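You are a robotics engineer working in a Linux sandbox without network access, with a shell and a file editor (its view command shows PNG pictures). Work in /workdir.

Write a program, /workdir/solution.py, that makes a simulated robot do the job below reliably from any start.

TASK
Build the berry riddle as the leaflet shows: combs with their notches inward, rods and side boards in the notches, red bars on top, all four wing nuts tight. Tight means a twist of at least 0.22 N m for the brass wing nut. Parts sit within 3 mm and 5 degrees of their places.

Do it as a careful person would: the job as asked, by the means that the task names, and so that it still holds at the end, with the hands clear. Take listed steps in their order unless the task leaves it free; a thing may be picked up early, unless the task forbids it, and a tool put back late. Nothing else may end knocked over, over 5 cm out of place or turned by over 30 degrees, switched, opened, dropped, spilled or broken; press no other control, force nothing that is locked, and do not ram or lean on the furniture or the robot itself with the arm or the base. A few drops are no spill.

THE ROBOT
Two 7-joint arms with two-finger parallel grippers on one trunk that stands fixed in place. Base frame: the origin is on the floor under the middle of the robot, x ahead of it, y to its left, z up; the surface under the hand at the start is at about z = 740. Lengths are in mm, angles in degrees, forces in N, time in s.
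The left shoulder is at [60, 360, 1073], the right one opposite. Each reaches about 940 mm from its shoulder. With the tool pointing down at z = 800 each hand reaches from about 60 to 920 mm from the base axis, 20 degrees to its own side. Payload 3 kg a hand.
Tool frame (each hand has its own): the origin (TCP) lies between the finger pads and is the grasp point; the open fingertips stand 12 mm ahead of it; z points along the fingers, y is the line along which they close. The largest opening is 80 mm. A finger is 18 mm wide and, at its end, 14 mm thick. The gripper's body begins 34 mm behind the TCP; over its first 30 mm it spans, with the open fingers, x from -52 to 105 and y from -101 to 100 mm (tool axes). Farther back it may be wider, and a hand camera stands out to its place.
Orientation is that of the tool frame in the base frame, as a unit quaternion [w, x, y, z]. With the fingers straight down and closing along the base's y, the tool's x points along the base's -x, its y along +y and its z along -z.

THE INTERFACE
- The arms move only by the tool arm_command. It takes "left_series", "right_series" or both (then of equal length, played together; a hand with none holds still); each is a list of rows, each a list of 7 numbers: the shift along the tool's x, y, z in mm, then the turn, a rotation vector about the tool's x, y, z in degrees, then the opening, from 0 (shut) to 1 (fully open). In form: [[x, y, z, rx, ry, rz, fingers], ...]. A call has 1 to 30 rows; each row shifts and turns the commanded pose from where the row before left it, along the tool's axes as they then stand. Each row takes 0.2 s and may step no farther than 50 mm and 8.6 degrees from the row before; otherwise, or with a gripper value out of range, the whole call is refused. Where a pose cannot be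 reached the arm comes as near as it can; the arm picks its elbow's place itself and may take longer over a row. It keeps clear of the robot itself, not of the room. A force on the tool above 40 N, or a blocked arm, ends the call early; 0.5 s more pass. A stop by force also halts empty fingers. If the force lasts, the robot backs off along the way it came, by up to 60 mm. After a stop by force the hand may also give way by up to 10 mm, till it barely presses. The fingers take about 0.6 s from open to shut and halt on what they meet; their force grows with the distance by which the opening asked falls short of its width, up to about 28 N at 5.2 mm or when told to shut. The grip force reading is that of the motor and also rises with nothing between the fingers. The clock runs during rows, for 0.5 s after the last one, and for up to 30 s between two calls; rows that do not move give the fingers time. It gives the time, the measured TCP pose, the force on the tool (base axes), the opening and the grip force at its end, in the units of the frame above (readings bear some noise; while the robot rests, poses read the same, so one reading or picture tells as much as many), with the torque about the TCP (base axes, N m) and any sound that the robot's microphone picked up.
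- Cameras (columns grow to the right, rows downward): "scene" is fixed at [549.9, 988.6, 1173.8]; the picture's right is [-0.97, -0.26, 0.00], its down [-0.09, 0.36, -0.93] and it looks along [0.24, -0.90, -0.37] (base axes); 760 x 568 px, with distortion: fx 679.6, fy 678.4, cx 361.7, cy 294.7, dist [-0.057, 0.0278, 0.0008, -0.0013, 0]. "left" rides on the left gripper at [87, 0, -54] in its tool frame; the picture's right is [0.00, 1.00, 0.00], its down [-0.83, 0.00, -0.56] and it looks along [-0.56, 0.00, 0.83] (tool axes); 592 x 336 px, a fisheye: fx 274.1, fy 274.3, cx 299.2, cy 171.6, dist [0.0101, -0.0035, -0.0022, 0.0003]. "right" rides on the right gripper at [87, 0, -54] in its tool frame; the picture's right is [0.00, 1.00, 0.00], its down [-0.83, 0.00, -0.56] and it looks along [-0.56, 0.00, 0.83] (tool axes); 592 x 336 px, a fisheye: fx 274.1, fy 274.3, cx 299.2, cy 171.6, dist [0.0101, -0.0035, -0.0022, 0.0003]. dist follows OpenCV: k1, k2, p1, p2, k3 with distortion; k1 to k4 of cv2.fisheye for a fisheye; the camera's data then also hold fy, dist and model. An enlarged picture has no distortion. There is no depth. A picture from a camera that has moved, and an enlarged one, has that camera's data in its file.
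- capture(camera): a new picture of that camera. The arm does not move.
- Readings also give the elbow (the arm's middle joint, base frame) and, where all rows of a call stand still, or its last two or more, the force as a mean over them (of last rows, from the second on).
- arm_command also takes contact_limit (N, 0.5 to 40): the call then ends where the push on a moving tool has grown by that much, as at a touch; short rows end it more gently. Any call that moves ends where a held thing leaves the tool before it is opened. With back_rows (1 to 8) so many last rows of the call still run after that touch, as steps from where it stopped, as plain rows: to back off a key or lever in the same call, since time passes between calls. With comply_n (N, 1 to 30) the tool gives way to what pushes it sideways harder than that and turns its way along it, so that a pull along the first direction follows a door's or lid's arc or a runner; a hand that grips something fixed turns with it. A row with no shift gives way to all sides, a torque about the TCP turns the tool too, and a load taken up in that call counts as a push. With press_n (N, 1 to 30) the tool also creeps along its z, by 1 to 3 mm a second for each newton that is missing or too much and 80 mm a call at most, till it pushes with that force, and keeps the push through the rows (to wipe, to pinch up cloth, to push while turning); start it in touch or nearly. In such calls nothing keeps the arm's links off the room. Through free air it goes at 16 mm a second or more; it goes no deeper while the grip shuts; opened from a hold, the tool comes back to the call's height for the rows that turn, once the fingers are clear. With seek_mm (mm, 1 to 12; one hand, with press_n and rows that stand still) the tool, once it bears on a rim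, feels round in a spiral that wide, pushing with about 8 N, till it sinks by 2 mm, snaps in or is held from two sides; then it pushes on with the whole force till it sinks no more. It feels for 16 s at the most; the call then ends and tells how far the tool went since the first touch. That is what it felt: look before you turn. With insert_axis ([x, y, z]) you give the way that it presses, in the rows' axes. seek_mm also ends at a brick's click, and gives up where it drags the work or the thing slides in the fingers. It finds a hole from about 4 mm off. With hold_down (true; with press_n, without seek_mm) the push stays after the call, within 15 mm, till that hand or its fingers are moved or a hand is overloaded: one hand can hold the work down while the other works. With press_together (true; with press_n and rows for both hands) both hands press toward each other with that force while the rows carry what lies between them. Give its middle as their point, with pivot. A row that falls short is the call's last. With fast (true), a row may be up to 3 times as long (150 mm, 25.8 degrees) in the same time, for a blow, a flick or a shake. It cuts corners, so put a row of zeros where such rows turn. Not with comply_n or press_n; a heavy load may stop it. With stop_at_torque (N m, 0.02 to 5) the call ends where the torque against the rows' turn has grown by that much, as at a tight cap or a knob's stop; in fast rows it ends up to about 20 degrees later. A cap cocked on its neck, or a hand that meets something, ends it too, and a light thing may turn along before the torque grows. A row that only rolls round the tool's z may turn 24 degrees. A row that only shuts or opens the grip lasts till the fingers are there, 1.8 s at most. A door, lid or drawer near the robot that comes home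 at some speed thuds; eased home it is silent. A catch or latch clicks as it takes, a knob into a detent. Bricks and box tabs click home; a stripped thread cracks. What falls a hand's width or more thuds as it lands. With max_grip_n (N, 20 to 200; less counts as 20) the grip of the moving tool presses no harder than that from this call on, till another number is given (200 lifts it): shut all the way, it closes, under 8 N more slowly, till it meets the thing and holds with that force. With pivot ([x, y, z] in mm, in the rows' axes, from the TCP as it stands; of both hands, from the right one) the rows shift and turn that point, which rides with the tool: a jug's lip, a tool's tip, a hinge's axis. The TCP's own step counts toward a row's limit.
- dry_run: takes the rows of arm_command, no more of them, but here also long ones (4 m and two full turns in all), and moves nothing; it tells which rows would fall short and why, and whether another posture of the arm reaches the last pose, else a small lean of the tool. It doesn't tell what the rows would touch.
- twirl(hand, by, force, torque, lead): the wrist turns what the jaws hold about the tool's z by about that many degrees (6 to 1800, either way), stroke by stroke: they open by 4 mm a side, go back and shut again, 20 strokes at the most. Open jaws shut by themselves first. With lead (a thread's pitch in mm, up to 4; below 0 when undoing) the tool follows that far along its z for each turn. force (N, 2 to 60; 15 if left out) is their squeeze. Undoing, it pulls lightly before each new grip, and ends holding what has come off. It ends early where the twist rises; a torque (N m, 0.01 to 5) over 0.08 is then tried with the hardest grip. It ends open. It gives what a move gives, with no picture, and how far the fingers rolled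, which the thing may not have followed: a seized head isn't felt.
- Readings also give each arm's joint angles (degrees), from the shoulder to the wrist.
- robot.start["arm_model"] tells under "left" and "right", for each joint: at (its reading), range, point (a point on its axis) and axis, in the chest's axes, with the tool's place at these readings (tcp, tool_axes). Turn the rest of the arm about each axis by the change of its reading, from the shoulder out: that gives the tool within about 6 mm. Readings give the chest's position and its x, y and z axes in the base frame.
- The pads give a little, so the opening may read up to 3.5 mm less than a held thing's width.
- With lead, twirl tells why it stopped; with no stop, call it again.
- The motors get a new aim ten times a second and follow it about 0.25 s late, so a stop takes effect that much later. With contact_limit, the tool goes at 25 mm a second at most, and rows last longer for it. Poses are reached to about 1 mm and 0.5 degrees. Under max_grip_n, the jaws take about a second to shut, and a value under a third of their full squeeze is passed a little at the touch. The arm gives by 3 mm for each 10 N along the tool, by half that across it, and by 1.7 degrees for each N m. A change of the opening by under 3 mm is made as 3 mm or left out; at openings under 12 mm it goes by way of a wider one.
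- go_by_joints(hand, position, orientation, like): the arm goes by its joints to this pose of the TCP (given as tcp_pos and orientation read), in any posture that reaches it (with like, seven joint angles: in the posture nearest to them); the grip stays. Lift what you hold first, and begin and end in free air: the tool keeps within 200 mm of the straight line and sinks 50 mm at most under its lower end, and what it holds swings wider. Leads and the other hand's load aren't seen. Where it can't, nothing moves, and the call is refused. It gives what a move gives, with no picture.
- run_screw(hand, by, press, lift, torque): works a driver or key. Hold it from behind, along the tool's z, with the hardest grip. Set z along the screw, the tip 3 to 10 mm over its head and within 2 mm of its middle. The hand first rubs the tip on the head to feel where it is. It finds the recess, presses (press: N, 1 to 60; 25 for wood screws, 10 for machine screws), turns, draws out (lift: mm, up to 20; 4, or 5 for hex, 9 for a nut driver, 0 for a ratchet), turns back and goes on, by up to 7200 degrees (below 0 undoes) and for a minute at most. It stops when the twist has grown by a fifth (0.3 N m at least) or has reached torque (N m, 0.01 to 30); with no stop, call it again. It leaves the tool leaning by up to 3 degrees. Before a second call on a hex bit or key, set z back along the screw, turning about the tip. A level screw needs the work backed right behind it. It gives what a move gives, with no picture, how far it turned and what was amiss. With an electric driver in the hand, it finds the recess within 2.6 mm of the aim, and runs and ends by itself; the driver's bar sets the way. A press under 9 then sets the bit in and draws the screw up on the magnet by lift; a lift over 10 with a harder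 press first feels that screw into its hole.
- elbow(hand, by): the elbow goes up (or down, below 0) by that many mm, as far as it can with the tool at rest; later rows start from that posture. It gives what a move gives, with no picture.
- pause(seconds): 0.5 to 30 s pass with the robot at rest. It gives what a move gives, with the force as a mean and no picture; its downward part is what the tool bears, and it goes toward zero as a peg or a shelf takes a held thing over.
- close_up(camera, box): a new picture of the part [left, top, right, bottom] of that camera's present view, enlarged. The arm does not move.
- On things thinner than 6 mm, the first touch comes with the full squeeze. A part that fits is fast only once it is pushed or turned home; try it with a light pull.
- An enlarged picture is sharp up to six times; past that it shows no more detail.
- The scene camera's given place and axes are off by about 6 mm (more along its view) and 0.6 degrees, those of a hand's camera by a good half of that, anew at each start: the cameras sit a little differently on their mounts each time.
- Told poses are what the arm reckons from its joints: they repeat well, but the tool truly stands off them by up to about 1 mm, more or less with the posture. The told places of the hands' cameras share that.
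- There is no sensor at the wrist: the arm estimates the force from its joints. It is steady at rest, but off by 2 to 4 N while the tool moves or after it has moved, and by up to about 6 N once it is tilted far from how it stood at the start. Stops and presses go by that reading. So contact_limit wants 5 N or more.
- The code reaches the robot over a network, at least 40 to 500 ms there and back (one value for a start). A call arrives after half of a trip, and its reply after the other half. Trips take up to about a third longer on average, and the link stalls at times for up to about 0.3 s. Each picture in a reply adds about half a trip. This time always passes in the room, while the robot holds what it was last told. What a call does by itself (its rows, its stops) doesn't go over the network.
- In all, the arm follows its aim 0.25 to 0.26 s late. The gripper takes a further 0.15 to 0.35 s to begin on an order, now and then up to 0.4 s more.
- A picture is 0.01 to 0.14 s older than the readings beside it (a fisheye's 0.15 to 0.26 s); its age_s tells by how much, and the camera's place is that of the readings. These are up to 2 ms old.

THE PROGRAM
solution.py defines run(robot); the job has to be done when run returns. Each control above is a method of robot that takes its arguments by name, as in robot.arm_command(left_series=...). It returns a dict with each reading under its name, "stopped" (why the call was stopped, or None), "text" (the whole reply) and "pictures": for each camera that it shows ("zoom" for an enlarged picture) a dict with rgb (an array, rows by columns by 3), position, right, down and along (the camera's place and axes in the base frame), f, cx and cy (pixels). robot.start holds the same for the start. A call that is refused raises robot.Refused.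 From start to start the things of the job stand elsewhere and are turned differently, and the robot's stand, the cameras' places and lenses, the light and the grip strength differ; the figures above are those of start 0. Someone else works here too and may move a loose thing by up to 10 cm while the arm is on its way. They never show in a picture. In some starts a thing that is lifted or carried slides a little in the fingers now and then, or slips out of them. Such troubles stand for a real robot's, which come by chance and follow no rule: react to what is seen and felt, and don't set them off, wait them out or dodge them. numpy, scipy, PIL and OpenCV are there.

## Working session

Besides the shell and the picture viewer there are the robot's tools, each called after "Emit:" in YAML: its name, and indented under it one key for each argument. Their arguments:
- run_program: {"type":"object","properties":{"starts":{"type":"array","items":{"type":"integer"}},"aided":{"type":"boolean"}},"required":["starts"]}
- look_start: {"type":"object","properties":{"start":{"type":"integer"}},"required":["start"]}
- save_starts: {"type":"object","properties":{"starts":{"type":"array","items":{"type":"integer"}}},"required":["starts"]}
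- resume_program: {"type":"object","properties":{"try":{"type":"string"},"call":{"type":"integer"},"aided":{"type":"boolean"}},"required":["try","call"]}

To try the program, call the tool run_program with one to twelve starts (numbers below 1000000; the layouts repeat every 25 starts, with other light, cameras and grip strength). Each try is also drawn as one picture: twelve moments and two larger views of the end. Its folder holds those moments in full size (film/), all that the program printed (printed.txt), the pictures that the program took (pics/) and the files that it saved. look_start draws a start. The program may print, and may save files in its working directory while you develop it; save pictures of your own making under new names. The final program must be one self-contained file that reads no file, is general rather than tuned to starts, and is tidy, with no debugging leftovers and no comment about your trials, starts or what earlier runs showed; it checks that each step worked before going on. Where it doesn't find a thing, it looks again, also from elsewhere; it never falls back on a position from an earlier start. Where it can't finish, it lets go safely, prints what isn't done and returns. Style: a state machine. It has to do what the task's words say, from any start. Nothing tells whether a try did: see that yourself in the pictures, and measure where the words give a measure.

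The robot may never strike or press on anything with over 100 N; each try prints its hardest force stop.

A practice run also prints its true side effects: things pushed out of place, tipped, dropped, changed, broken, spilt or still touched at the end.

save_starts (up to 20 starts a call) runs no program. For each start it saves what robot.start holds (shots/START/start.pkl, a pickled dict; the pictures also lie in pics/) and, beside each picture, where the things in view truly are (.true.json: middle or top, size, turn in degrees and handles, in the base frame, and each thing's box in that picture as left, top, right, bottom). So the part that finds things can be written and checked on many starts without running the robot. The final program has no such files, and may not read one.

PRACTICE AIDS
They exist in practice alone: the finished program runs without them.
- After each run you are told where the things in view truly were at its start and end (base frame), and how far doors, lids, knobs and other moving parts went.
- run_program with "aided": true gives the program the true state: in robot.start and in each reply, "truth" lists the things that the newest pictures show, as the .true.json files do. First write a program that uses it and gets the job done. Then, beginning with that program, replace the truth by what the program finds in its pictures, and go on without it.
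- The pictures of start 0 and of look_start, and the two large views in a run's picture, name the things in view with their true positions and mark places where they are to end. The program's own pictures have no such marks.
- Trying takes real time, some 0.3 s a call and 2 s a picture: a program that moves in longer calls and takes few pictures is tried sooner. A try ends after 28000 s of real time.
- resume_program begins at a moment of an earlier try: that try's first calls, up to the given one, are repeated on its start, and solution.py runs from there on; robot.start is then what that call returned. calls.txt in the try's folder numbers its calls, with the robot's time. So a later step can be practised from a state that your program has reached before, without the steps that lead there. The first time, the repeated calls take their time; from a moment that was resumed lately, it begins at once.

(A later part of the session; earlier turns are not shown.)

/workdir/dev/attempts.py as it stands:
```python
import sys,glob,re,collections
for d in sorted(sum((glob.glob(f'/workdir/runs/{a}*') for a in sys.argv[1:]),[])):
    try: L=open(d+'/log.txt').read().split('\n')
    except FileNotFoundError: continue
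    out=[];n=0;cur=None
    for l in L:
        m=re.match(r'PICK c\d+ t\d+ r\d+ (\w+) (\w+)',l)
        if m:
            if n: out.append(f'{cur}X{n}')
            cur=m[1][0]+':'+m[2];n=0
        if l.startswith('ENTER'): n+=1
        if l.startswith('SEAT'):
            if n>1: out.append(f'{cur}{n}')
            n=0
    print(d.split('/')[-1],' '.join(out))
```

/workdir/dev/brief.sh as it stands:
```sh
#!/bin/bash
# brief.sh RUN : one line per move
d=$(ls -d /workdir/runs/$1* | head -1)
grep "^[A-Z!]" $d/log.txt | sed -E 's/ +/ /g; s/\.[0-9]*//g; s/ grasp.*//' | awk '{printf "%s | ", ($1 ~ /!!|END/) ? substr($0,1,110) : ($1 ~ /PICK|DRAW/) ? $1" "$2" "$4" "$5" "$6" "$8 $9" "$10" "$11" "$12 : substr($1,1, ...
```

Emit:
run_program:
  starts: [79,80,81,82,83,84,85,86,87,88,89,90]
  aided: true

```text
start 79: the program ran to its end; ended at 1426 s after 787 calls; force stops 0; side effects: none; picture: runs/034_start79/film.png
truly, at the start (base frame, mm): riddle base middle [838.0, -14.0, 785.0], turned -89.0 degrees; birch rod middle [770.0, 429.0, 758.0], turned 0.0 degrees; birch rod middle [770.0, 388.0, 758.0], turned 0.0 degrees; birch rod middle [770.0, 347.0, 758.0], turned 0.0 degrees; birch rod middle [770.0, 304.0, 758.0], turned 0.0 degrees; birch rod middle [770.0, 263.0, 758.0], turned 0.0 degrees; birch rod middle [770.0, 222.0, 758.0], turned 0.0 degrees; birch rod middle [770.0, 183.0, 758.0], turned 0.0 degrees; notched comb middle [839.0, -190.0, 750.0], turned -84.0 degrees; side board middle [614.0, -60.0, 759.0], turned -81.0 degrees; clamp bar middle [795.0, -299.0, 753.0], turned -97.0 degrees; notched comb middle [820.0, -241.0, 750.0], turned 90.0 degrees; side board middle [683.0, 20.0, 759.0], turned -99.0 degrees; clamp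 bar middle [941.0, -378.0, 753.0], turned -103.0 degrees; brass wing nut middle [705.0, -193.0, 750.0], turned -23.0 degrees; brass wing nut middle [627.0, -267.0, 750.0], turned 19.0 degrees
truly, at the end (base frame, mm): riddle base middle [680.0, -2.0, 785.0], turned -91.0 degrees; birch rod middle [731.0, -4.0, 786.0], turned -91.0 degrees; birch rod middle [697.0, -2.0, 786.0], turned -91.0 degrees; birch rod middle [663.0, -3.0, 786.0], turned -91.0 degrees; birch rod middle [629.0, -2.0, 786.0], turned -90.0 degrees; birch rod middle [714.0, -2.0, 786.0], turned -90.0 degrees; birch rod middle [646.0, -2.0, 786.0], turned 90.0 degrees; birch rod middle [680.0, -3.0, 786.0], turned 90.0 degrees; notched comb middle [679.0, -121.0, 782.0], turned -91.0 degrees; side board middle [746.0, -3.0, 799.0], turned -91.0 degrees; clamp bar middle [678.0, -121.0, 805.0], turned -91.0 degrees; notched comb middle [681.0, 116.0, 782.0], turned 89.0 degrees; side board middle [614.0, -1.0, 799.0], turned -91.0 degrees; clamp bar middle [680.0, 116.0, 805.0], turned -91.0 degrees; brass wing nut middle [595.0, -119.0, 828.0], turned 11.0 degrees; brass wing nut middle [761.0, -121.0, 828.0], turned -17.0 degrees

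start 80: the program ran to its end; ended at 1400 s after 749 calls; force stops 0; side effects: none; picture: runs/034_start80/film.png
truly, at the start (base frame, mm): riddle base middle [854.0, -3.0, 785.0], turned -101.0 degrees; birch rod middle [757.0, 474.0, 746.0], turned 13.0 degrees; birch rod middle [770.0, 388.0, 758.0], turned 0.0 degrees; birch rod middle [770.0, 347.0, 758.0], turned 0.0 degrees; birch rod middle [763.0, 306.0, 758.0], turned 0.0 degrees; birch rod middle [770.0, 263.0, 758.0], turned 0.0 degrees; birch rod middle [770.0, 222.0, 758.0], turned 0.0 degrees; birch rod middle [770.0, 183.0, 758.0], turned 0.0 degrees; notched comb middle [818.0, -188.0, 750.0], turned -92.0 degrees; side board middle [623.0, -46.0, 759.0], turned -98.0 degrees; clamp bar middle [846.0, -292.0, 753.0], turned -85.0 degrees; notched comb middle [833.0, -239.0, 750.0], turned 92.0 degrees; side board middle [680.0, 13.0, 759.0], turned -90.0 degrees; clamp bar middle [834.0, -364.0, 753.0], turned -98.0 degrees; brass wing nut middle [628.0, -226.0, 750.0], turned 18.0 degrees; brass wing nut middle [634.0, -276.0, 750.0], turned -2.0 degrees
truly, at the end (base frame, mm): riddle base middle [683.0, 3.0, 785.0], turned -90.0 degrees; birch rod middle [667.0, 2.0, 786.0], turned -90.0 degrees; birch rod middle [734.0, 3.0, 786.0], turned -90.0 degrees; birch rod middle [700.0, 3.0, 786.0], turned -90.0 degrees; birch rod middle [633.0, 2.0, 786.0], turned -90.0 degrees; birch rod middle [718.0, 2.0, 786.0], turned -90.0 degrees; birch rod middle [683.0, 2.0, 786.0], turned 90.0 degrees; birch rod middle [650.0, 3.0, 786.0], turned -90.0 degrees; notched comb middle [683.0, -116.0, 782.0], turned -90.0 degrees; side board middle [749.0, 3.0, 799.0],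 turned -90.0 degrees; clamp bar middle [682.0, 122.0, 805.0], turned -90.0 degrees; notched comb middle [684.0, 121.0, 782.0], turned 90.0 degrees; side board middle [617.0, 3.0, 799.0], turned -90.0 degrees; clamp bar middle [683.0, -116.0, 805.0], turned -90.0 degrees; brass wing nut middle [766.0, 121.0, 828.0], turned -8.0 degrees; brass wing nut middle [600.0, 121.0, 828.0], turned -20.0 degrees

start 81: the program ran to its end; ended at 1466 s after 797 calls; force stops 0; side effects: none; picture: runs/034_start81/film.png
truly, at the start (base frame, mm): riddle base middle [854.0, -8.0, 785.0], turned -91.0 degrees; birch rod middle [798.0, 481.0, 746.0], turned -5.0 degrees; birch rod middle [770.0, 388.0, 758.0], turned 0.0 degrees; birch rod middle [770.0, 347.0, 758.0], turned 0.0 degrees; birch rod middle [770.0, 304.0, 758.0], turned 0.0 degrees; birch rod middle [770.0, 263.0, 758.0], turned 0.0 degrees; birch rod middle [770.0, 222.0, 758.0], turned 0.0 degrees; birch rod middle [770.0, 183.0, 758.0], turned 0.0 degrees; notched comb middle [839.0, -194.0, 750.0], turned -90.0 degrees; side board middle [707.0, -60.0, 759.0], turned -90.0 degrees; clamp bar middle [808.0, -306.0, 753.0], turned -95.0 degrees; notched comb middle [852.0, -245.0, 750.0], turned 91.0 degrees; side board middle [633.0, 19.0, 759.0], turned -86.0 degrees; clamp bar middle [889.0, -396.0, 753.0], turned -72.0 degrees; brass wing nut middle [642.0, -221.0, 750.0], turned 23.0 degrees; brass wing nut middle [705.0, -211.0, 750.0], turned 9.0 degrees
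truly, at the end (base frame, mm): riddle base middle [679.0, -7.0, 785.0], turned -90.0 degrees; birch rod middle [731.0, -8.0, 786.0], turned -90.0 degrees; birch rod middle [697.0, -7.0, 786.0], turned -90.0 degrees; birch rod middle [663.0, -7.0, 786.0], turned -90.0 degrees; birch rod middle [629.0, -7.0, 786.0], turned -90.0 degrees; birch rod middle [714.0, -8.0, 786.0], turned -90.0 degrees; birch rod middle [646.0, -8.0, 786.0], turned 90.0 degrees; birch rod middle [680.0, -8.0, 786.0], turned 90.0 degrees; notched comb middle [680.0, -126.0, 782.0], turned -90.0 degrees; side board middle [745.0, -7.0, 799.0], turned -90.0 degrees; clamp bar middle [679.0, -126.0, 805.0], turned -90.0 degrees; notched comb middle [680.0, 112.0, 782.0], turned 90.0 degrees; side board middle [614.0, -7.0, 799.0], turned -90.0 degrees; clamp bar middle [679.0, 112.0, 805.0], turned -90.0 degrees; brass wing nut middle [762.0, -125.0, 828.0], turned -67.0 degrees; brass wing nut middle [763.0, 111.0, 828.0], turned -19.0 degrees
PICK: the nut is not where it was

start 82: the program ran to its end; ended at 1577 s after 754 calls; force stops 0; side effects: none; picture: runs/034_start82/film.png
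truly, at the start (base frame, mm): riddle base middle [846.0, -14.0, 785.0], turned -87.0 degrees; birch rod middle [773.0, 470.0, 746.0], turned 6.0 degrees; birch rod middle [770.0, 388.0, 758.0], turned 0.0 degrees; birch rod middle [770.0, 347.0, 758.0], turned 0.0 degrees; birch rod middle [770.0, 304.0, 758.0], turned 0.0 degrees; birch rod middle [781.0, 264.0, 758.0], turned 0.0 degrees; birch rod middle [770.0, 222.0, 758.0], turned 0.0 degrees; birch rod middle [770.0, 183.0, 758.0], turned 0.0 degrees; notched comb middle [814.0, -201.0, 750.0], turned -90.0 degrees; side board middle [607.0, -27.0, 759.0], turned -84.0 degrees; clamp bar middle [854.0, -302.0, 753.0], turned -89.0 degrees; notched comb middle [813.0, -255.0, 750.0], turned 91.0 degrees; side board middle [708.0, -32.0, 759.0], turned -92.0 degrees; clamp bar middle [845.0, -371.0, 753.0], turned -93.0 degrees; brass wing nut middle [678.0, -208.0, 750.0], turned -8.0 degrees; brass wing nut middle [673.0, -273.0, 750.0], turned 22.0 degrees
truly, at the end (base frame, mm): riddle base middle [682.0, 1.0, 785.0], turned -91.0 degrees; birch rod middle [734.0, -1.0, 786.0], turned -92.0 degrees; birch rod middle [700.0, 0.0, 786.0], turned -92.0 degrees; birch rod middle [666.0, 1.0, 786.0], turned -92.0 degrees; birch rod middle [632.0, 2.0, 786.0], turned -92.0 degrees; birch rod middle [717.0, -1.0, 786.0], turned -92.0 degrees; birch rod middle [649.0, 1.0, 786.0], turned 88.0 degrees; birch rod middle [683.0, 1.0, 786.0], turned 88.0 degrees; notched comb middle [680.0, -118.0, 782.0], turned -91.0 degrees; side board middle [749.0, 0.0, 799.0], turned -92.0 degrees; clamp bar middle [686.0, 120.0, 805.0], turned -91.0 degrees; notched comb middle [686.0, 120.0, 782.0], turned 89.0 degrees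; side board middle [617.0, 3.0, 799.0], turned -92.0 degrees; clamp bar middle [679.0, -117.0, 805.0], turned -91.0 degrees; brass wing nut middle [768.0, 117.0, 828.0], turned -43.0 degrees; brass wing nut middle [602.0, 121.0, 828.0], turned 16.0 degrees
PICK: the comb is not where it was

start 83: the program ran to its end; ended at 1388 s after 742 calls; force stops 0; side effects: none; picture: runs/034_start83/film.png
truly, at the start (base frame, mm): riddle base middle [834.0, -7.0, 785.0], turned -83.0 degrees; birch rod middle [772.0, 466.0, 746.0], turned -7.0 degrees; birch rod middle [770.0, 388.0, 758.0], turned 0.0 degrees; birch rod middle [770.0, 347.0, 758.0], turned 0.0 degrees; birch rod middle [770.0, 304.0, 758.0], turned 0.0 degrees; birch rod middle [781.0, 263.0, 758.0], turned 0.0 degrees; birch rod middle [770.0, 222.0, 758.0], turned 0.0 degrees; birch rod middle [770.0, 183.0, 758.0], turned 0.0 degrees; notched comb middle [836.0, -191.0, 750.0], turned -93.0 degrees; side board middle [618.0, -33.0, 759.0], turned -97.0 degrees; clamp bar middle [812.0, -283.0, 753.0], turned -89.0 degrees; notched comb middle [820.0, -241.0, 750.0], turned 90.0 degrees; side board middle [680.0, -38.0, 759.0], turned -94.0 degrees; clamp bar middle [889.0, -335.0, 753.0], turned -86.0 degrees; brass wing nut middle [686.0, -196.0, 750.0], turned 32.0 degrees; brass wing nut middle [655.0, -272.0, 750.0], turned 19.0 degrees
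truly, at the end (base frame, mm): riddle base middle [681.0, -2.0, 785.0], turned -91.0 degrees; birch rod middle [731.0, -2.0, 786.0], turned -91.0 degrees; birch rod middle [697.0, -2.0, 786.0], turned -90.0 degrees; birch rod middle [663.0, -1.0, 786.0], turned -90.0 degrees; birch rod middle [630.0, 0.0, 786.0], turned -90.0 degrees; birch rod middle [714.0, -3.0, 786.0], turned -91.0 degrees; birch rod middle [646.0, -2.0, 786.0], turned 90.0 degrees; birch rod middle [680.0, -2.0, 786.0], turned 90.0 degrees; notched comb middle [679.0, -120.0, 782.0], turned -91.0 degrees; side board middle [615.0, 0.0, 799.0], turned -90.0 degrees; clamp bar middle [679.0, -120.0, 805.0], turned -91.0 degrees; notched comb middle [681.0, 117.0, 782.0], turned 89.0 degrees; side board middle [746.0, -2.0, 799.0], turned -90.0 degrees; clamp bar middle [681.0, 117.0, 805.0], turned -91.0 degrees; brass wing nut middle [765.0, 116.0, 828.0], turned -62.0 degrees; brass wing nut middle [599.0, 117.0, 828.0], turned 12.0 degrees

start 84: the program ran to its end; ended at 1374 s after 746 calls; force stops 0; side effects: none; picture: runs/034_start84/film.png
truly, at the start (base frame, mm): riddle base middle [801.0, -12.0, 785.0], turned -87.0 degrees; birch rod middle [797.0, 475.0, 746.0], turned -2.0 degrees; birch rod middle [770.0, 388.0, 758.0], turned 0.0 degrees; birch rod middle [770.0, 347.0, 758.0], turned 0.0 degrees; birch rod middle [770.0, 304.0, 758.0], turned 0.0 degrees; birch rod middle [770.0, 263.0, 758.0], turned 0.0 degrees; birch rod middle [770.0, 222.0, 758.0], turned 0.0 degrees; birch rod middle [770.0, 183.0, 758.0], turned 0.0 degrees; notched comb middle [849.0, -183.0, 750.0], turned -85.0 degrees; side board middle [613.0, -117.0, 759.0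], turned -88.0 degrees; clamp bar middle [857.0, -295.0, 753.0], turned -84.0 degrees; notched comb middle [820.0, -241.0, 750.0], turned 90.0 degrees; side board middle [648.0, -26.0, 759.0], turned -91.0 degrees; clamp bar middle [807.0, -379.0, 753.0], turned -105.0 degrees; brass wing nut middle [657.0, -210.0, 750.0], turned -4.0 degrees; brass wing nut middle [676.0, -252.0, 750.0], turned -13.0 degrees
truly, at the end (base frame, mm): riddle base middle [683.0, 0.0, 785.0], turned -91.0 degrees; birch rod middle [733.0, -1.0, 786.0], turned -90.0 degrees; birch rod middle [700.0, -2.0, 786.0], turned -90.0 degrees; birch rod middle [665.0, -1.0, 786.0], turned -90.0 degrees; birch rod middle [632.0, 0.0, 786.0], turned -90.0 degrees; birch rod middle [716.0, -1.0, 786.0], turned -90.0 degrees; birch rod middle [683.0, -2.0, 786.0], turned 90.0 degrees; birch rod middle [648.0, -1.0, 786.0], turned 90.0 degrees; notched comb middle [682.0, -119.0, 782.0], turned -91.0 degrees; side board middle [748.0, 0.0, 799.0], turned -90.0 degrees; clamp bar middle [683.0, 118.0, 805.0], turned -91.0 degrees; notched comb middle [683.0, 118.0, 782.0], turned 89.0 degrees; side board middle [616.0, 0.0, 799.0], turned -90.0 degrees; clamp bar middle [681.0, -119.0, 805.0], turned -90.0 degrees; brass wing nut middle [767.0, 116.0, 828.0], turned -54.0 degrees; brass wing nut middle [764.0, -120.0, 828.0], turned -44.0 degrees

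start 85: the program ran to its end; ended at 1477 s after 742 calls; force stops 0; side effects: none; picture: runs/034_start85/film.png
truly, at the start (base frame, mm): riddle base middle [806.0, -11.0, 785.0], turned -94.0 degrees; birch rod middle [891.0, 463.0, 746.0], turned -21.0 degrees; birch rod middle [770.0, 388.0, 758.0], turned 0.0 degrees; birch rod middle [770.0, 347.0, 758.0], turned 0.0 degrees; birch rod middle [770.0, 304.0, 758.0], turned 0.0 degrees; birch rod middle [770.0, 263.0, 758.0], turned 0.0 degrees; birch rod middle [770.0, 222.0, 758.0], turned 0.0 degrees; birch rod middle [770.0, 183.0, 758.0], turned 0.0 degrees; notched comb middle [844.0, -194.0, 750.0], turned -86.0 degrees; side board middle [624.0, 36.0, 759.0], turned -92.0 degrees; clamp bar middle [856.0, -291.0, 753.0], turned -91.0 degrees; notched comb middle [820.0, -241.0, 750.0], turned 90.0 degrees; side board middle [661.0, -37.0, 759.0], turned -86.0 degrees; clamp bar middle [839.0, -397.0, 753.0], turned -98.0 degrees; brass wing nut middle [620.0, -215.0, 750.0], turned -16.0 degrees; brass wing nut middle [708.0, -283.0, 750.0], turned 7.0 degrees
truly, at the end (base frame, mm): riddle base middle [682.0, -1.0, 785.0], turned -91.0 degrees; birch rod middle [648.0, -2.0, 786.0], turned -91.0 degrees; birch rod middle [733.0, -3.0, 786.0], turned -91.0 degrees; birch rod middle [699.0, -3.0, 786.0], turned -91.0 degrees; birch rod middle [665.0, -2.0, 786.0], turned -91.0 degrees; birch rod middle [631.0, -2.0, 786.0], turned -91.0 degrees; birch rod middle [682.0, -3.0, 786.0], turned 89.0 degrees; birch rod middle [716.0, -3.0, 786.0], turned 89.0 degrees; notched comb middle [681.0, -120.0, 782.0], turned -91.0 degrees; side board middle [616.0, -2.0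, 799.0], turned -91.0 degrees; clamp bar middle [684.0, 117.0, 805.0], turned -91.0 degrees; notched comb middle [683.0, 117.0, 782.0], turned 89.0 degrees; side board middle [748.0, -3.0, 799.0], turned -91.0 degrees; clamp bar middle [682.0, -120.0, 805.0], turned -91.0 degrees; brass wing nut middle [766.0, 116.0, 828.0], turned 163.0 degrees; brass wing nut middle [600.0, 118.0, 828.0], turned -6.0 degrees

start 86: the program ran to its end; ended at 1490 s after 802 calls; force stops 0; side effects: none; picture: runs/034_start86/film.png
truly, at the start (base frame, mm): riddle base middle [830.0, 19.0, 785.0], turned -87.0 degrees; birch rod middle [841.0, 477.0, 746.0], turned 24.0 degrees; birch rod middle [770.0, 388.0, 758.0], turned 0.0 degrees; birch rod middle [770.0, 347.0, 758.0], turned 0.0 degrees; birch rod middle [770.0, 304.0, 758.0], turned 0.0 degrees; birch rod middle [770.0, 263.0, 758.0], turned 0.0 degrees; birch rod middle [770.0, 222.0, 758.0], turned 0.0 degrees; birch rod middle [770.0, 183.0, 758.0], turned 0.0 degrees; notched comb middle [832.0, -189.0, 750.0], turned -82.0 degrees; side board middle [642.0, 26.0, 759.0], turned -86.0 degrees; clamp bar middle [811.0, -291.0, 753.0], turned -86.0 degrees; notched comb middle [820.0, -241.0, 750.0], turned 90.0 degrees; side board middle [695.0, -52.0, 759.0], turned -83.0 degrees; clamp bar middle [820.0, -371.0, 753.0], turned -72.0 degrees; brass wing nut middle [673.0, -225.0, 750.0], turned 18.0 degrees; brass wing nut middle [617.0, -165.0, 750.0], turned 30.0 degrees
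truly, at the end (base frame, mm): riddle base middle [682.0, 3.0, 785.0], turned -90.0 degrees; birch rod middle [716.0, 2.0, 786.0], turned -90.0 degrees; birch rod middle [733.0, 3.0, 786.0], turned -90.0 degrees; birch rod middle [699.0, 3.0, 786.0], turned -90.0 degrees; birch rod middle [665.0, 3.0, 786.0], turned -90.0 degrees; birch rod middle [631.0, 3.0, 786.0], turned -90.0 degrees; birch rod middle [649.0, 3.0, 786.0], turned 90.0 degrees; birch rod middle [683.0, 3.0, 786.0], turned 90.0 degrees; notched comb middle [683.0, -116.0, 782.0], turned -90.0 degrees; side board middle [617.0, 4.0, 799.0], turned -90.0 degrees; clamp bar middle [682.0, -116.0, 805.0], turned -90.0 degrees; notched comb middle [682.0, 122.0, 782.0], turned 90.0 degrees; side board middle [749.0, 2.0, 799.0], turned -90.0 degrees; clamp bar middle [682.0, 121.0, 805.0], turned -90.0 degrees; brass wing nut middle [766.0, 121.0, 828.0], turned -28.0 degrees; brass wing nut middle [600.0, 122.0, 828.0], turned 55.0 degrees

start 87: the program ran to its end; ended at 1654 s after 771 calls; force stops 0; side effects: none; picture: runs/034_start87/film.png
truly, at the start (base frame, mm): riddle base middle [809.0, -10.0, 785.0], turned -90.0 degrees; birch rod middle [821.0, 431.0, 756.0], turned -6.0 degrees; birch rod middle [770.0, 388.0, 758.0], turned 0.0 degrees; birch rod middle [770.0, 347.0, 758.0], turned 0.0 degrees; birch rod middle [770.0, 304.0, 758.0], turned 0.0 degrees; birch rod middle [770.0, 263.0, 758.0], turned 0.0 degrees; birch rod middle [770.0, 222.0, 758.0], turned 0.0 degrees; birch rod middle [770.0, 183.0, 758.0], turned 0.0 degrees; notched comb middle [798.0, -188.0, 750.0], turned -87.0 degrees; side board middle [620.0, 0.0, 759.0], turned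 -83.0 degrees; clamp bar middle [806.0, -294.0, 753.0], turned -87.0 degrees; notched comb middle [816.0, -242.0, 750.0], turned 91.0 degrees; side board middle [671.0, -42.0, 759.0], turned -88.0 degrees; clamp bar middle [861.0, -399.0, 753.0], turned -92.0 degrees; brass wing nut middle [611.0, -188.0, 750.0], turned -5.0 degrees; brass wing nut middle [640.0, -224.0, 750.0], turned -11.0 degrees
truly, at the end (base frame, mm): riddle base middle [681.0, 1.0, 785.0], turned -90.0 degrees; birch rod middle [698.0, 2.0, 786.0], turned -91.0 degrees; birch rod middle [733.0, 2.0, 786.0], turned -90.0 degrees; birch rod middle [665.0, 2.0, 786.0], turned -91.0 degrees; birch rod middle [631.0, 2.0, 786.0], turned -91.0 degrees; birch rod middle [715.0, 1.0, 786.0], turned -91.0 degrees; birch rod middle [681.0, 1.0, 786.0], turned -90.0 degrees; birch rod middle [647.0, 2.0, 786.0], turned -90.0 degrees; notched comb middle [680.0, -118.0, 782.0], turned -90.0 degrees; side board middle [747.0, 1.0, 799.0], turned -91.0 degrees; clamp bar middle [681.0, -118.0, 805.0], turned -90.0 degrees; notched comb middle [682.0, 120.0, 782.0], turned 90.0 degrees; side board middle [615.0, 1.0, 799.0], turned -90.0 degrees; clamp bar middle [682.0, 119.0, 805.0], turned -91.0 degrees; brass wing nut middle [764.0, 119.0, 828.0], turned 142.0 degrees; brass wing nut middle [764.0, -117.0, 828.0], turned -105.0 degrees
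PICK: the comb is not where it was

start 88: the program ran to its end; ended at 2131 s after 919 calls; force stops 0; side effects: none; picture: runs/034_start88/film.png
truly, at the start (base frame, mm): riddle base middle [863.0, -18.0, 785.0], turned -87.0 degrees; birch rod middle [774.0, 472.0, 746.0], turned 3.0 degrees; birch rod middle [762.0, 387.0, 758.0], turned 0.0 degrees; birch rod middle [770.0, 347.0, 758.0], turned 0.0 degrees; birch rod middle [770.0, 304.0, 758.0], turned 0.0 degrees; birch rod middle [770.0, 263.0, 758.0], turned 0.0 degrees; birch rod middle [770.0, 222.0, 758.0], turned 0.0 degrees; birch rod middle [839.0, 148.0, 746.0], turned -3.0 degrees; notched comb middle [839.0, -195.0, 750.0], turned -89.0 degrees; side board middle [617.0, 37.0, 759.0], turned -79.0 degrees; clamp bar middle [841.0, -289.0, 753.0], turned -87.0 degrees; notched comb middle [832.0, -238.0, 750.0], turned 90.0 degrees; side board middle [706.0, -15.0, 759.0], turned -98.0 degrees; clamp bar middle [804.0, -368.0, 753.0], turned -106.0 degrees; brass wing nut middle [628.0, -139.0, 750.0], turned 0.0 degrees; brass wing nut middle [698.0, -181.0, 750.0], turned 10.0 degrees
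truly, at the end (base frame, mm): riddle base middle [681.0, 0.0, 785.0], turned -90.0 degrees; birch rod middle [715.0, -1.0, 786.0], turned -91.0 degrees; birch rod middle [732.0, -1.0, 786.0], turned -90.0 degrees; birch rod middle [698.0, -1.0, 786.0], turned -91.0 degrees; birch rod middle [664.0, -1.0, 786.0], turned -90.0 degrees; birch rod middle [631.0, 0.0, 786.0], turned -90.0 degrees; birch rod middle [681.0, -1.0, 786.0], turned 89.0 degrees; birch rod middle [647.0, -1.0, 786.0], turned -90.0 degrees; notched comb middle [680.0, -120.0, 782.0], turned -90.0 degrees; side board middle [747.0, 0.0, 799.0], turned -91.0 degrees; clamp bar middle [680.0, -119.0, 805.0], turned -90.0 degrees; notched comb middle [682.0, 118.0, 782.0], turned 90.0 degrees; side board middle [615.0, 0.0, 799.0], turned -91.0 degrees; clamp bar middle [682.0, 118.0, 805.0], turned -90.0 degrees; brass wing nut middle [764.0, 117.0, 828.0], turned -11.0 degrees; brass wing nut middle [764.0, -119.0, 828.0], turned -143.0 degrees
PICK: the rod is not where it was
PICK: the part has slipped out of the left hand
PICK: the part has slipped out of the right hand
PICK: the part has slipped out of the right hand

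start 89: the program ran to its end; ended at 1499 s after 850 calls; force stops 0; side effects: none; picture: runs/034_start89/film.png
truly, at the start (base frame, mm): riddle base middle [845.0, -7.0, 785.0], turned -100.0 degrees; birch rod middle [783.0, 467.0, 746.0], turned -5.0 degrees; birch rod middle [770.0, 388.0, 758.0], turned 0.0 degrees; birch rod middle [770.0, 347.0, 758.0], turned 0.0 degrees; birch rod middle [770.0, 304.0, 758.0], turned 0.0 degrees; birch rod middle [770.0, 263.0, 758.0], turned 0.0 degrees; birch rod middle [770.0, 222.0, 758.0], turned 0.0 degrees; birch rod middle [770.0, 183.0, 758.0], turned 0.0 degrees; notched comb middle [798.0, -190.0, 750.0], turned -85.0 degrees; side board middle [613.0, -56.0, 759.0], turned -88.0 degrees; clamp bar middle [815.0, -295.0, 753.0], turned -84.0 degrees; notched comb middle [820.0, -241.0, 750.0], turned 90.0 degrees; side board middle [667.0, -48.0, 759.0], turned -95.0 degrees; clamp bar middle [832.0, -380.0, 753.0], turned -72.0 degrees; brass wing nut middle [647.0, -218.0, 750.0], turned -10.0 degrees; brass wing nut middle [621.0, -279.0, 750.0], turned -12.0 degrees
truly, at the end (base frame, mm): riddle base middle [681.0, 1.0, 785.0], turned -90.0 degrees; birch rod middle [731.0, 0.0, 786.0], turned -90.0 degrees; birch rod middle [697.0, 1.0, 786.0], turned -90.0 degrees; birch rod middle [663.0, 0.0, 786.0], turned -90.0 degrees; birch rod middle [629.0, 0.0, 786.0], turned -90.0 degrees; birch rod middle [714.0, 1.0, 786.0], turned -90.0 degrees; birch rod middle [646.0, 1.0, 786.0], turned 90.0 degrees; birch rod middle [680.0, 1.0, 786.0], turned 90.0 degrees; notched comb middle [679.0, -118.0, 782.0], turned -90.0 degrees; side board middle [746.0, 1.0, 799.0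], turned -90.0 degrees; clamp bar middle [681.0, -118.0, 805.0], turned -90.0 degrees; notched comb middle [680.0, 120.0, 782.0], turned 90.0 degrees; side board middle [614.0, 1.0, 799.0], turned -90.0 degrees; clamp bar middle [680.0, 119.0, 805.0], turned -90.0 degrees; brass wing nut middle [764.0, 118.0, 828.0], turned -30.0 degrees; brass wing nut middle [763.0, -118.0, 828.0], turned -48.0 degrees

start 90: the program ran to its end; ended at 1457 s after 767 calls; force stops 1, the hardest at 40 N; side effects: none; picture: runs/034_start90/film.png
truly, at the start (base frame, mm): riddle base middle [811.0, -24.0, 785.0], turned -92.0 degrees; birch rod middle [724.0, 467.0, 746.0], turned 14.0 degrees; birch rod middle [770.0, 388.0, 758.0], turned 0.0 degrees; birch rod middle [770.0, 347.0, 758.0], turned 0.0 degrees; birch rod middle [770.0, 304.0, 758.0], turned 0.0 degrees; birch rod middle [770.0, 263.0, 758.0], turned 0.0 degrees; birch rod middle [770.0, 222.0, 758.0], turned 0.0 degrees; birch rod middle [770.0, 183.0, 758.0], turned 0.0 degrees; notched comb middle [820.0, -185.0, 750.0], turned -90.0 degrees; side board middle [652.0, 1.0, 759.0], turned -89.0 degrees; clamp bar middle [815.0, -287.0, 753.0], turned -88.0 degrees; notched comb middle [809.0, -231.0, 750.0], turned 89.0 degrees; side board middle [680.0, -28.0, 759.0], turned -89.0 degrees; clamp bar middle [818.0, -383.0, 753.0], turned -64.0 degrees; brass wing nut middle [620.0, -158.0, 750.0], turned 18.0 degrees; brass wing nut middle [667.0, -275.0, 750.0], turned 5.0 degrees
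truly, at the end (base frame, mm): riddle base middle [685.0, -2.0, 785.0], turned -91.0 degrees; birch rod middle [652.0, -2.0, 786.0], turned 89.0 degrees; birch rod middle [736.0, -3.0, 786.0], turned -91.0 degrees; birch rod middle [703.0, -2.0, 786.0], turned -91.0 degrees; birch rod middle [668.0, -2.0, 786.0], turned -91.0 degrees; birch rod middle [634.0, -2.0, 786.0], turned -91.0 degrees; birch rod middle [719.0, -3.0, 786.0], turned -91.0 degrees; birch rod middle [685.0, -2.0, 786.0], turned -91.0 degrees; notched comb middle [683.0, -121.0, 782.0], turned -91.0 degrees; side board middle [620.0, -1.0, 799.0], turned -91.0 degrees; clamp bar middle [683.0, -121.0, 805.0], turned -91.0 degrees; notched comb middle [687.0, 117.0, 782.0], turned 89.0 degrees; side board middle [752.0, -2.0, 799.0], turned -91.0 degrees; clamp bar middle [686.0, 117.0, 805.0], turned -91.0 degrees; brass wing nut middle [769.0, 115.0, 828.0], turned -43.0 degrees; brass wing nut middle [766.0, -121.0, 828.0], turned -17.0 degrees
PICK: the part has slipped out of the left hand
```

```bash
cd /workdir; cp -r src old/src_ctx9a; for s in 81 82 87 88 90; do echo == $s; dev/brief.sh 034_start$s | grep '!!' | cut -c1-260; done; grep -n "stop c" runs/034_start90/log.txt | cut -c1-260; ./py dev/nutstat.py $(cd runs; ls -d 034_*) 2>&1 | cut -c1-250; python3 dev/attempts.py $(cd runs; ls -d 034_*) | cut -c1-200
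```

```text
== 81
PICK c669 r1240 right nut [704 -211 740 9 | !! PICK: the nut is not where it was | RECc674 | CHEc675 | SURc679 | CHOc690 | 
== 82
PICK c89 r253 right comb [814 -200 740 0 | !! PICK: the comb is not where it was | RECc94 | SURc95 | CHOc104 | 
== 87
PICK c132 r397 right comb [797 -188 740 2 | !! PICK: the comb is not where it was | RECc137 | SURc138 | CHOc147 | 
== 88
PICK c204 r460 left rod [773471 746 3 0 | !! PICK: the rod is not where it was | RECc209 | CHEc210 | SURc216 | CHOc225 | 
PICK c303 r756 left rod [769262 758 -0 0 | !! PICK: the part has slipped out of the left hand | RECc311 | CHEc312 | SURc316 | CHOc325 | 
PICK c421 r899 right board [670 -302 740 90 | !! PICK: the part has slipped out of the right hand | RECc431 | CHEc431 | SURc435 | CHOc444 | 
PICK c502 r1000 right bar [803 -366 740 164 | !! PICK: the part has slipped out of the right hand | RECc512 | CHEc512 | SURc516 | CHOc525 | 
== 90
PICK c191 r436 left rod [771347 758 -0 0 | !! PICK: the part has slipped out of the left hand | RECc200 | CHEc200 | SURc204 | CHOc213 | 
31:    stop c47 stopped in row 1 (right hand): the force on the tool passed its limit at 40 N (the readings are from after the stop); the commanded pose is now the measured one
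46:    stop c64 stopped in row 12 (right hand): the force on the tool changed by as much as was asked; the commanded pose now lies on the row's line, as far along as the tool got
62:    stop c83 stopped in row 12 (left hand): the force on the tool changed by as much as was asked; the commanded pose now lies on the row's line, as far along as the tool got
178:    stop c200 stopped in row 5 (left hand): the held thing left the tool; the commanded pose is now the measured one
517:    stop c450 stopped in row 4 (right hand): the force on the tool changed by as much as was asked; the commanded pose now lies on the row's line, as far along as the tool got
530:    stop c462 stopped in row 4 (right hand): the force on the tool changed by as much as was asked; the commanded pose now lies on the row's line, as far along as the tool got
585:    stop c547 stopped in row 4 (right hand): the torque grew by the amount asked; the commanded pose is now the measured one
628:    stop c616 stopped in row 6 (right hand): the torque grew by the amount asked; the commanded pose is now the measured one
711:    stop c757 stopped in row 16 (left hand): the torque grew by the amount asked; the commanded pose is now the measured one
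712:    stop c759 stopped in row 2 (left hand): the torque grew by the amount asked; the commanded pose is now the measured one
34_79 r 494 OK  0 miss [0.55 0.32] held-plan [-0.98 -0.26 -0.45] tilt 0.4 lean 1 gap 15.7  nut_err [ 0.75  0.79 -0.87] base_err [0.56 0.84]
34_79 r 561 OK  0 miss [-0.11 -0.1 ] held-plan [-1.04 -0.09 -1.22] tilt 0.3 lean 0 gap 15.7  base_err [0.48 0.53]
34_79 r 635 OK  0 miss [ 0.33 -0.05] held-plan [-1.92 -0.08 -0.22] tilt 0.2 lean 0 gap 15.7  nut_err [-0.28  0.49  0.03] base_err [0.97 0.37]
34_79 l 727 OK  0 miss [-0.19 -0.3 ] held-plan [-0.28 -0.28  1.78] tilt 0.3 lean 1 gap 15.7  base_err [0.59 0.27]
34_80 r 442 BAD 0 miss [ 0.67 -0.45] held-plan [ 0.02 -0.3  -0.58] tilt 0.2 lean 0 gap 15.5  nut_err [-0.13 -0.    0.15] base_err [-0.05 -0.45]
34_80 r 451 BAD 1 miss [0.82 0.05] held-plan [ 0.15 -0.31 -0.67] tilt 0.2 lean 1 gap 15.5  nut_err [-0.21 -0.44 -0.19] base_err [ 0.23 -0.4 ]
34_80 r 457 OK  2 miss [-0.37 -0.29] held-plan [ 0.13 -0.31 -0.65] tilt 0.2 lean 1 gap 15.5  nut_err [0.33 0.59 0.06] base_err [-0.69 -0.25]
34_80 r 531 OK  0 miss [ 0.26 -0.04] held-plan [-0.32 -0.19 -0.92] tilt 0.1 lean 0 gap 15.5  base_err [ 0.36 -0.2 ]
34_80 r 605 OK  0 miss [0.55 0.26] held-plan [ 0.1  -0.36 -0.3 ] tilt 0.4 lean 1 gap 15.5  base_err [ 0.98 -0.07]
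34_80 l 695 OK  0 miss [ 0.01 -0.18] held-plan [ 0.87 -0.18 -0.39] tilt 0.3 lean 0 gap 15.2  nut_err [-0.76  0.16  0.13] base_err [-0.58 -0.45]
34_81 r 451 OK  0 miss [1.   0.37] held-plan [-1.14 -0.14 -0.02] tilt 0.2 lean 0 gap 15.5  base_err [-1.04 -0.51]
34_81 r 525 BAD 0 miss [-0.13  0.02] held-plan [ 0.59 -0.2  -0.59] tilt 0.1 lean 0 gap 15.5  base_err [0.42 1.48]
34_81 r 533 OK  1 miss [ 1.16 -0.15] held-plan [ 0.69 -0.21 -0.63] tilt 0.3 lean 0 gap 15.5  base_err [1.27 0.3 ]
34_81 r 615 OK  0 miss [0.09 0.16] held-plan [ 0.32 -0.38 -0.79] tilt 0.4 lean 15 gap 14.6  nut_err [0.02 0.32 0.36] base_err [ 1.97 -1.12]
34_81 l 743 OK  0 miss [-0.17 -0.41] held-plan [-0.93 -0.54 -0.51] tilt 0.5 lean 0 gap 15.5  nut_err [-0.28  0.68 -0.43] base_err [-0.18 -0.71]
34_82 r 459 OK  0 miss [0.21 0.39] held-plan [ 1.24 -0.18 -0.29] tilt 0.2 lean 1 gap 15.5  base_err [-1.18  0.52]
34_82 r 538 OK  0 miss [0.19 0.15] held-plan [-0.55 -0.12 -0.12] tilt 0.4 lean 1 gap 15.4  nut_err [-1.01 -0.01 -0.39] base_err [-1.1  0.8]
34_82 r 608 OK  0 miss [0.63 0.46] held-plan [-0.76  0.09  0.14] tilt 0.2 lean 0 gap 15.5  base_err [-0.32  0.81]
34_82 l 699 OK  0 miss [ 0.61 -0.28] held-plan [-0.01 -0.07 -0.5 ] tilt 0.2 lean 10 gap 14.6  nut_err [-0.99  0.07  0.07] base_err [-0.75 -0.15]
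34_83 r 472 OK  0 miss [ 0.1  -0.13] held-plan [ 0.72 -0.04  0.32] tilt 0.1 lean 0 gap 15.5  base_err [-0.48  0.51]
34_83 r 545 OK  0 miss [0.25 0.22] held-plan [-0.06 -0.2  -0.57] tilt 0.2 lean 1 gap 15.5  nut_err [-0.57  0.21  0.73] base_err [-0.08 -0.32]
34_83 r 613 OK  0 miss [0.31 0.08] held-plan [-0.33 -0.2   0.16] tilt 0.3 lean 1 gap 15.5  base_err [ 0.35 -0.31]
34_83 l 685 OK  0 miss [ 0.07 -0.43] held-plan [-1.63 -0.23  0.26] tilt 0.3 lean 9 gap 14.5  nut_err [-0.02 -0.12  0.44] base_err [ 0.34 -0.  ]
34_84 r 451 BAD 0 miss [-0.02  0.15] held-plan [ 0.63  0.18 -0.72] tilt 0.1 lean 0 gap 15.7  base_err [-0.42  1.88]
34_84 r 459 OK  1 miss [ 0.82 -0.07] held-plan [ 0.32  0.12 -0.24] tilt 0.0 lean 0 gap 15.0  base_err [-0.43  1.95]
34_84 r 527 OK  0 miss [0.52 0.11] held-plan [0.16 0.11 0.56] tilt 0.2 lean 1 gap 15.4  base_err [-2.02  1.46]
34_84 r 597 OK  0 miss [-0.2  -0.51] held-plan [-0.34  0.07 -0.48] tilt 0.2 lean 1 gap 15.7  nut_err [-1.39  1.59 -0.25] base_err [0.09 0.64]
34_84 l 689 OK  0 miss [ 0.74 -0.16] held-plan [-0.23 -0.31 -0.42] tilt 0.4 lean 9 gap 14.7  nut_err [ 0.25 -0.61 -1.07] base_err [-1.25 -1.27]
34_85 r 444 BAD 0 miss [-0.12 -0.18] held-plan [ 1.04  0.13 -1.16] tilt 0.2 lean 0 gap 15.6  base_err [-0.8  -0.54]
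34_85 r 453 OK  1 miss [1.32 0.26] held-plan [ 1.08  0.1  -1.1 ] tilt 0.2 lean 0 gap 15.6  base_err [-0.7  -0.57]
34_85 r 523 OK  0 miss [0.4 0. ] held-plan [-0.13  0.09 -0.54] tilt 0.1 lean 0 gap 15.6  nut_err [-0.06 -0.34 -0.2 ] base_err [ 0.39 -0.98]
34_85 r 596 OK  0 miss [ 0.52 -0.16] held-plan [ 0.18  0.14 -0.65] tilt 0.3 lean 0 gap 15.6  base_err [-0.26 -0.35]
34_85 l 684 OK  0 miss [ 0.61 -0.37] held-plan [ 1.71 -0.14 -0.9 ] tilt 0.2 lean 14 gap 14.7  nut_err [-0.96 -0.38 -0.3 ] base_err [-0.23 -0.31]
34_86 r 492 BAD 0 miss [ 0.59 -0.09] held-plan [ 0.24  0.26 -0.82] tilt 0.2 lean 0 gap 15.7  base_err [0.43 0.67]
34_86 r 500 OK  1 miss [ 1.31 -0.17] held-plan [ 0.01  0.23 -0.64] tilt 0.1 lean 0 gap 15.7  base_err [-0.52  0.58]
34_86 r 578 BAD 0 miss [-0.14 -0.31] held-plan [ 0.52  0.09 -0.8 ] tilt 0.2 lean 1 gap 15.7  nut_err [ 0.02  0.32 -0.92] base_err [-1.   -0.47]
34_86 r 586 OK  1 miss [ 0.54 -0.23] held-plan [ 0.5   0.11 -0.69] tilt 0.1 lean 1 gap 15.7  nut_err [-0.23  0.53 -0.72] base_err [-0.93 -0.4 ]
34_86 r 653 OK  0 miss [1.12 0.08] held-plan [ 0.7   0.22 -0.63] tilt 0.3 lean 0 gap 15.7  base_err [ 0.26 -0.35]
34_86 l 746 OK  0 miss [ 0.44 -0.22] held-plan [-0.27 -0.3   0.32] tilt 0.3 lean 1 gap 15.7  nut_err [-0.64 -0.77 -0.23] base_err [-1.   -1.59]
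34_87 r 493 OK  0 miss [ 0.33 -0.06] held-plan [ 0.88 -0.15 -1.32] tilt 0.3 lean 0 gap 15.6  base_err [-0.51 -1.03]
34_87 r 568 OK  0 miss [0.72 0.13] held-plan [-0.46 -0.09 -0.71] tilt 0.2 lean 0 gap 15.6  base_err [0.54 0.09]
34_87 l 640 BAD 0 miss [0.01 0.24] held-plan [ 0.59 -0.15 -0.75] tilt 0.5 lean 16 gap 15.6  nut_err [-0.32 -0.9  -1.01] base_err [-1.07  0.12]
34_87 l 648 OK  1 miss [0.77 0.48] held-plan [ 0.48 -0.12 -0.69] tilt 0.1 lean 15 gap 15.6  nut_err [-0.71 -1.02 -0.15] base_err [-1.   0.1]
34_87 r 717 OK  0 miss [ 0.08 -0.23] held-plan [ 1.18 -0.48 -0.9 ] tilt 0.3 lean 14 gap 14.6  nut_err [ 0.05 -0.09 -0.72] base_err [-0.91 -0.32]
34_88 r 639 OK  0 miss [ 0.03 -0.09] held-plan [ 0.63 -0.32 -0.47] tilt 0.1 lean 0 gap 15.4  base_err [-0.05 -0.49]
34_88 r 713 OK  0 miss [ 0.15 -0.53] held-plan [ 0.66 -0.43 -0.83] tilt 0.2 lean 11 gap 15.4  base_err [-0.8  -0.42]
34_88 l 788 OK  0 miss [0.76 0.2 ] held-plan [-0.95 -0.29  2.35] tilt 0.7 lean 9 gap 14.3  nut_err [ 0.27 -0.98 -0.21] base_err [ 1.28 -0.19]
34_88 r 857 OK  0 miss [ 0.66 -0.19] held-plan [ 1.05 -0.28 -0.47] tilt 0.2 lean 15 gap 14.5  nut_err [-0.29  0.3   0.31] base_err [-0.66  0.14]
34_89 r 437 BAD 0 miss [0.03 0.47] held-plan [ 0.13 -0.27 -1.4 ] tilt 0.2 lean 1 gap 15.6  base_err [-1.05  0.05]
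34_89 r 445 OK  1 miss [1.08 0.21] held-plan [ 0.66 -0.22 -1.57] tilt 0.4 lean 3 gap 15.6  base_err [-0.7   0.21]
34_89 r 537 BAD 0 miss [-0.02 -0.2 ] held-plan [ 0.7  -0.19 -1.04] tilt 0.2 lean 1 gap 15.6  base_err [ 1.41 -0.79]
34_89 r 546 BAD 1 miss [0.55 0.01] held-plan [ 0.91 -0.19 -1.2 ] tilt 0.2 lean 0 gap 15.6  base_err [ 0.44 -0.61]
34_89 r 552 BAD 2 miss [-0.26 -0.29] held-plan [ 0.88 -0.23 -1.23] tilt 0.1 lean 0 gap 15.6  base_err [-1.11 -0.66]
34_89 r 558 BAD 3 miss [-1.28 -0.35] held-plan [ 0.9  -0.23 -1.23] tilt 0.3 lean 1 gap 15.6  base_err [-0.98 -0.63]
34_89 r 566 OK  4 miss [0.06 1.36] held-plan [ 0.94 -0.27 -1.23] tilt 0.4 lean 1 gap 15.6  base_err [ 0.26 -0.66]
34_89 r 654 OK  0 miss [ 0.23 -0.4 ] held-plan [ 0.89 -0.29 -0.69] tilt 0.3 lean 1 gap 15.6  nut_err [-0.72 -0.16 -0.13] base_err [ 0.56 -0.64]
34_89 l 792 OK  0 miss [0.83 0.29] held-plan [0.06 0.02 0.49] tilt 0.3 lean 1 gap 15.6  nut_err [ 0.4   0.74 -0.87] base_err [-0.63  0.6 ]
34_90 r 498 OK  0 miss [0.88 0.21] held-plan [ 0.87  0.06 -0.05] tilt 0.4 lean 1 gap 15.6  base_err [-1.5  -1.66]
34_90 r 570 OK  0 miss [0.41 0.29] held-plan [ 0.15 -0.   -0.12] tilt 0.2 lean 1 gap 15.6  base_err [-0.69 -0.54]
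34_90 r 639 OK  0 miss [ 0.44 -0.52] held-plan [-0.45  0.03  0.42] tilt 0.3 lean 0 gap 15.6  nut_err [-2.   -0.15  0.75] base_err [-1.98 -0.27]
34_90 l 711 OK  0 miss [-0.13 -0.26] held-plan [ 2.56 -0.14 -1.06] tilt 0.2 lean 10 gap 15.6  nut_err [-1.21 -1.14 -1.7 ] base_err [-1.29 -0.54]
034_start79 r:bar2
034_start80 r:nut3
034_start81 r:bar3 r:nut2
034_start82 
034_start83 l:rod3
034_start84 r:bar2 r:nut2
034_start85 r:nut2
034_start86 r:bar3 r:bar2 r:nut2 r:nut2
034_start87 l:nut2
034_start88 
034_start89 r:nut2 r:nut5
034_start90 r:bar3
```

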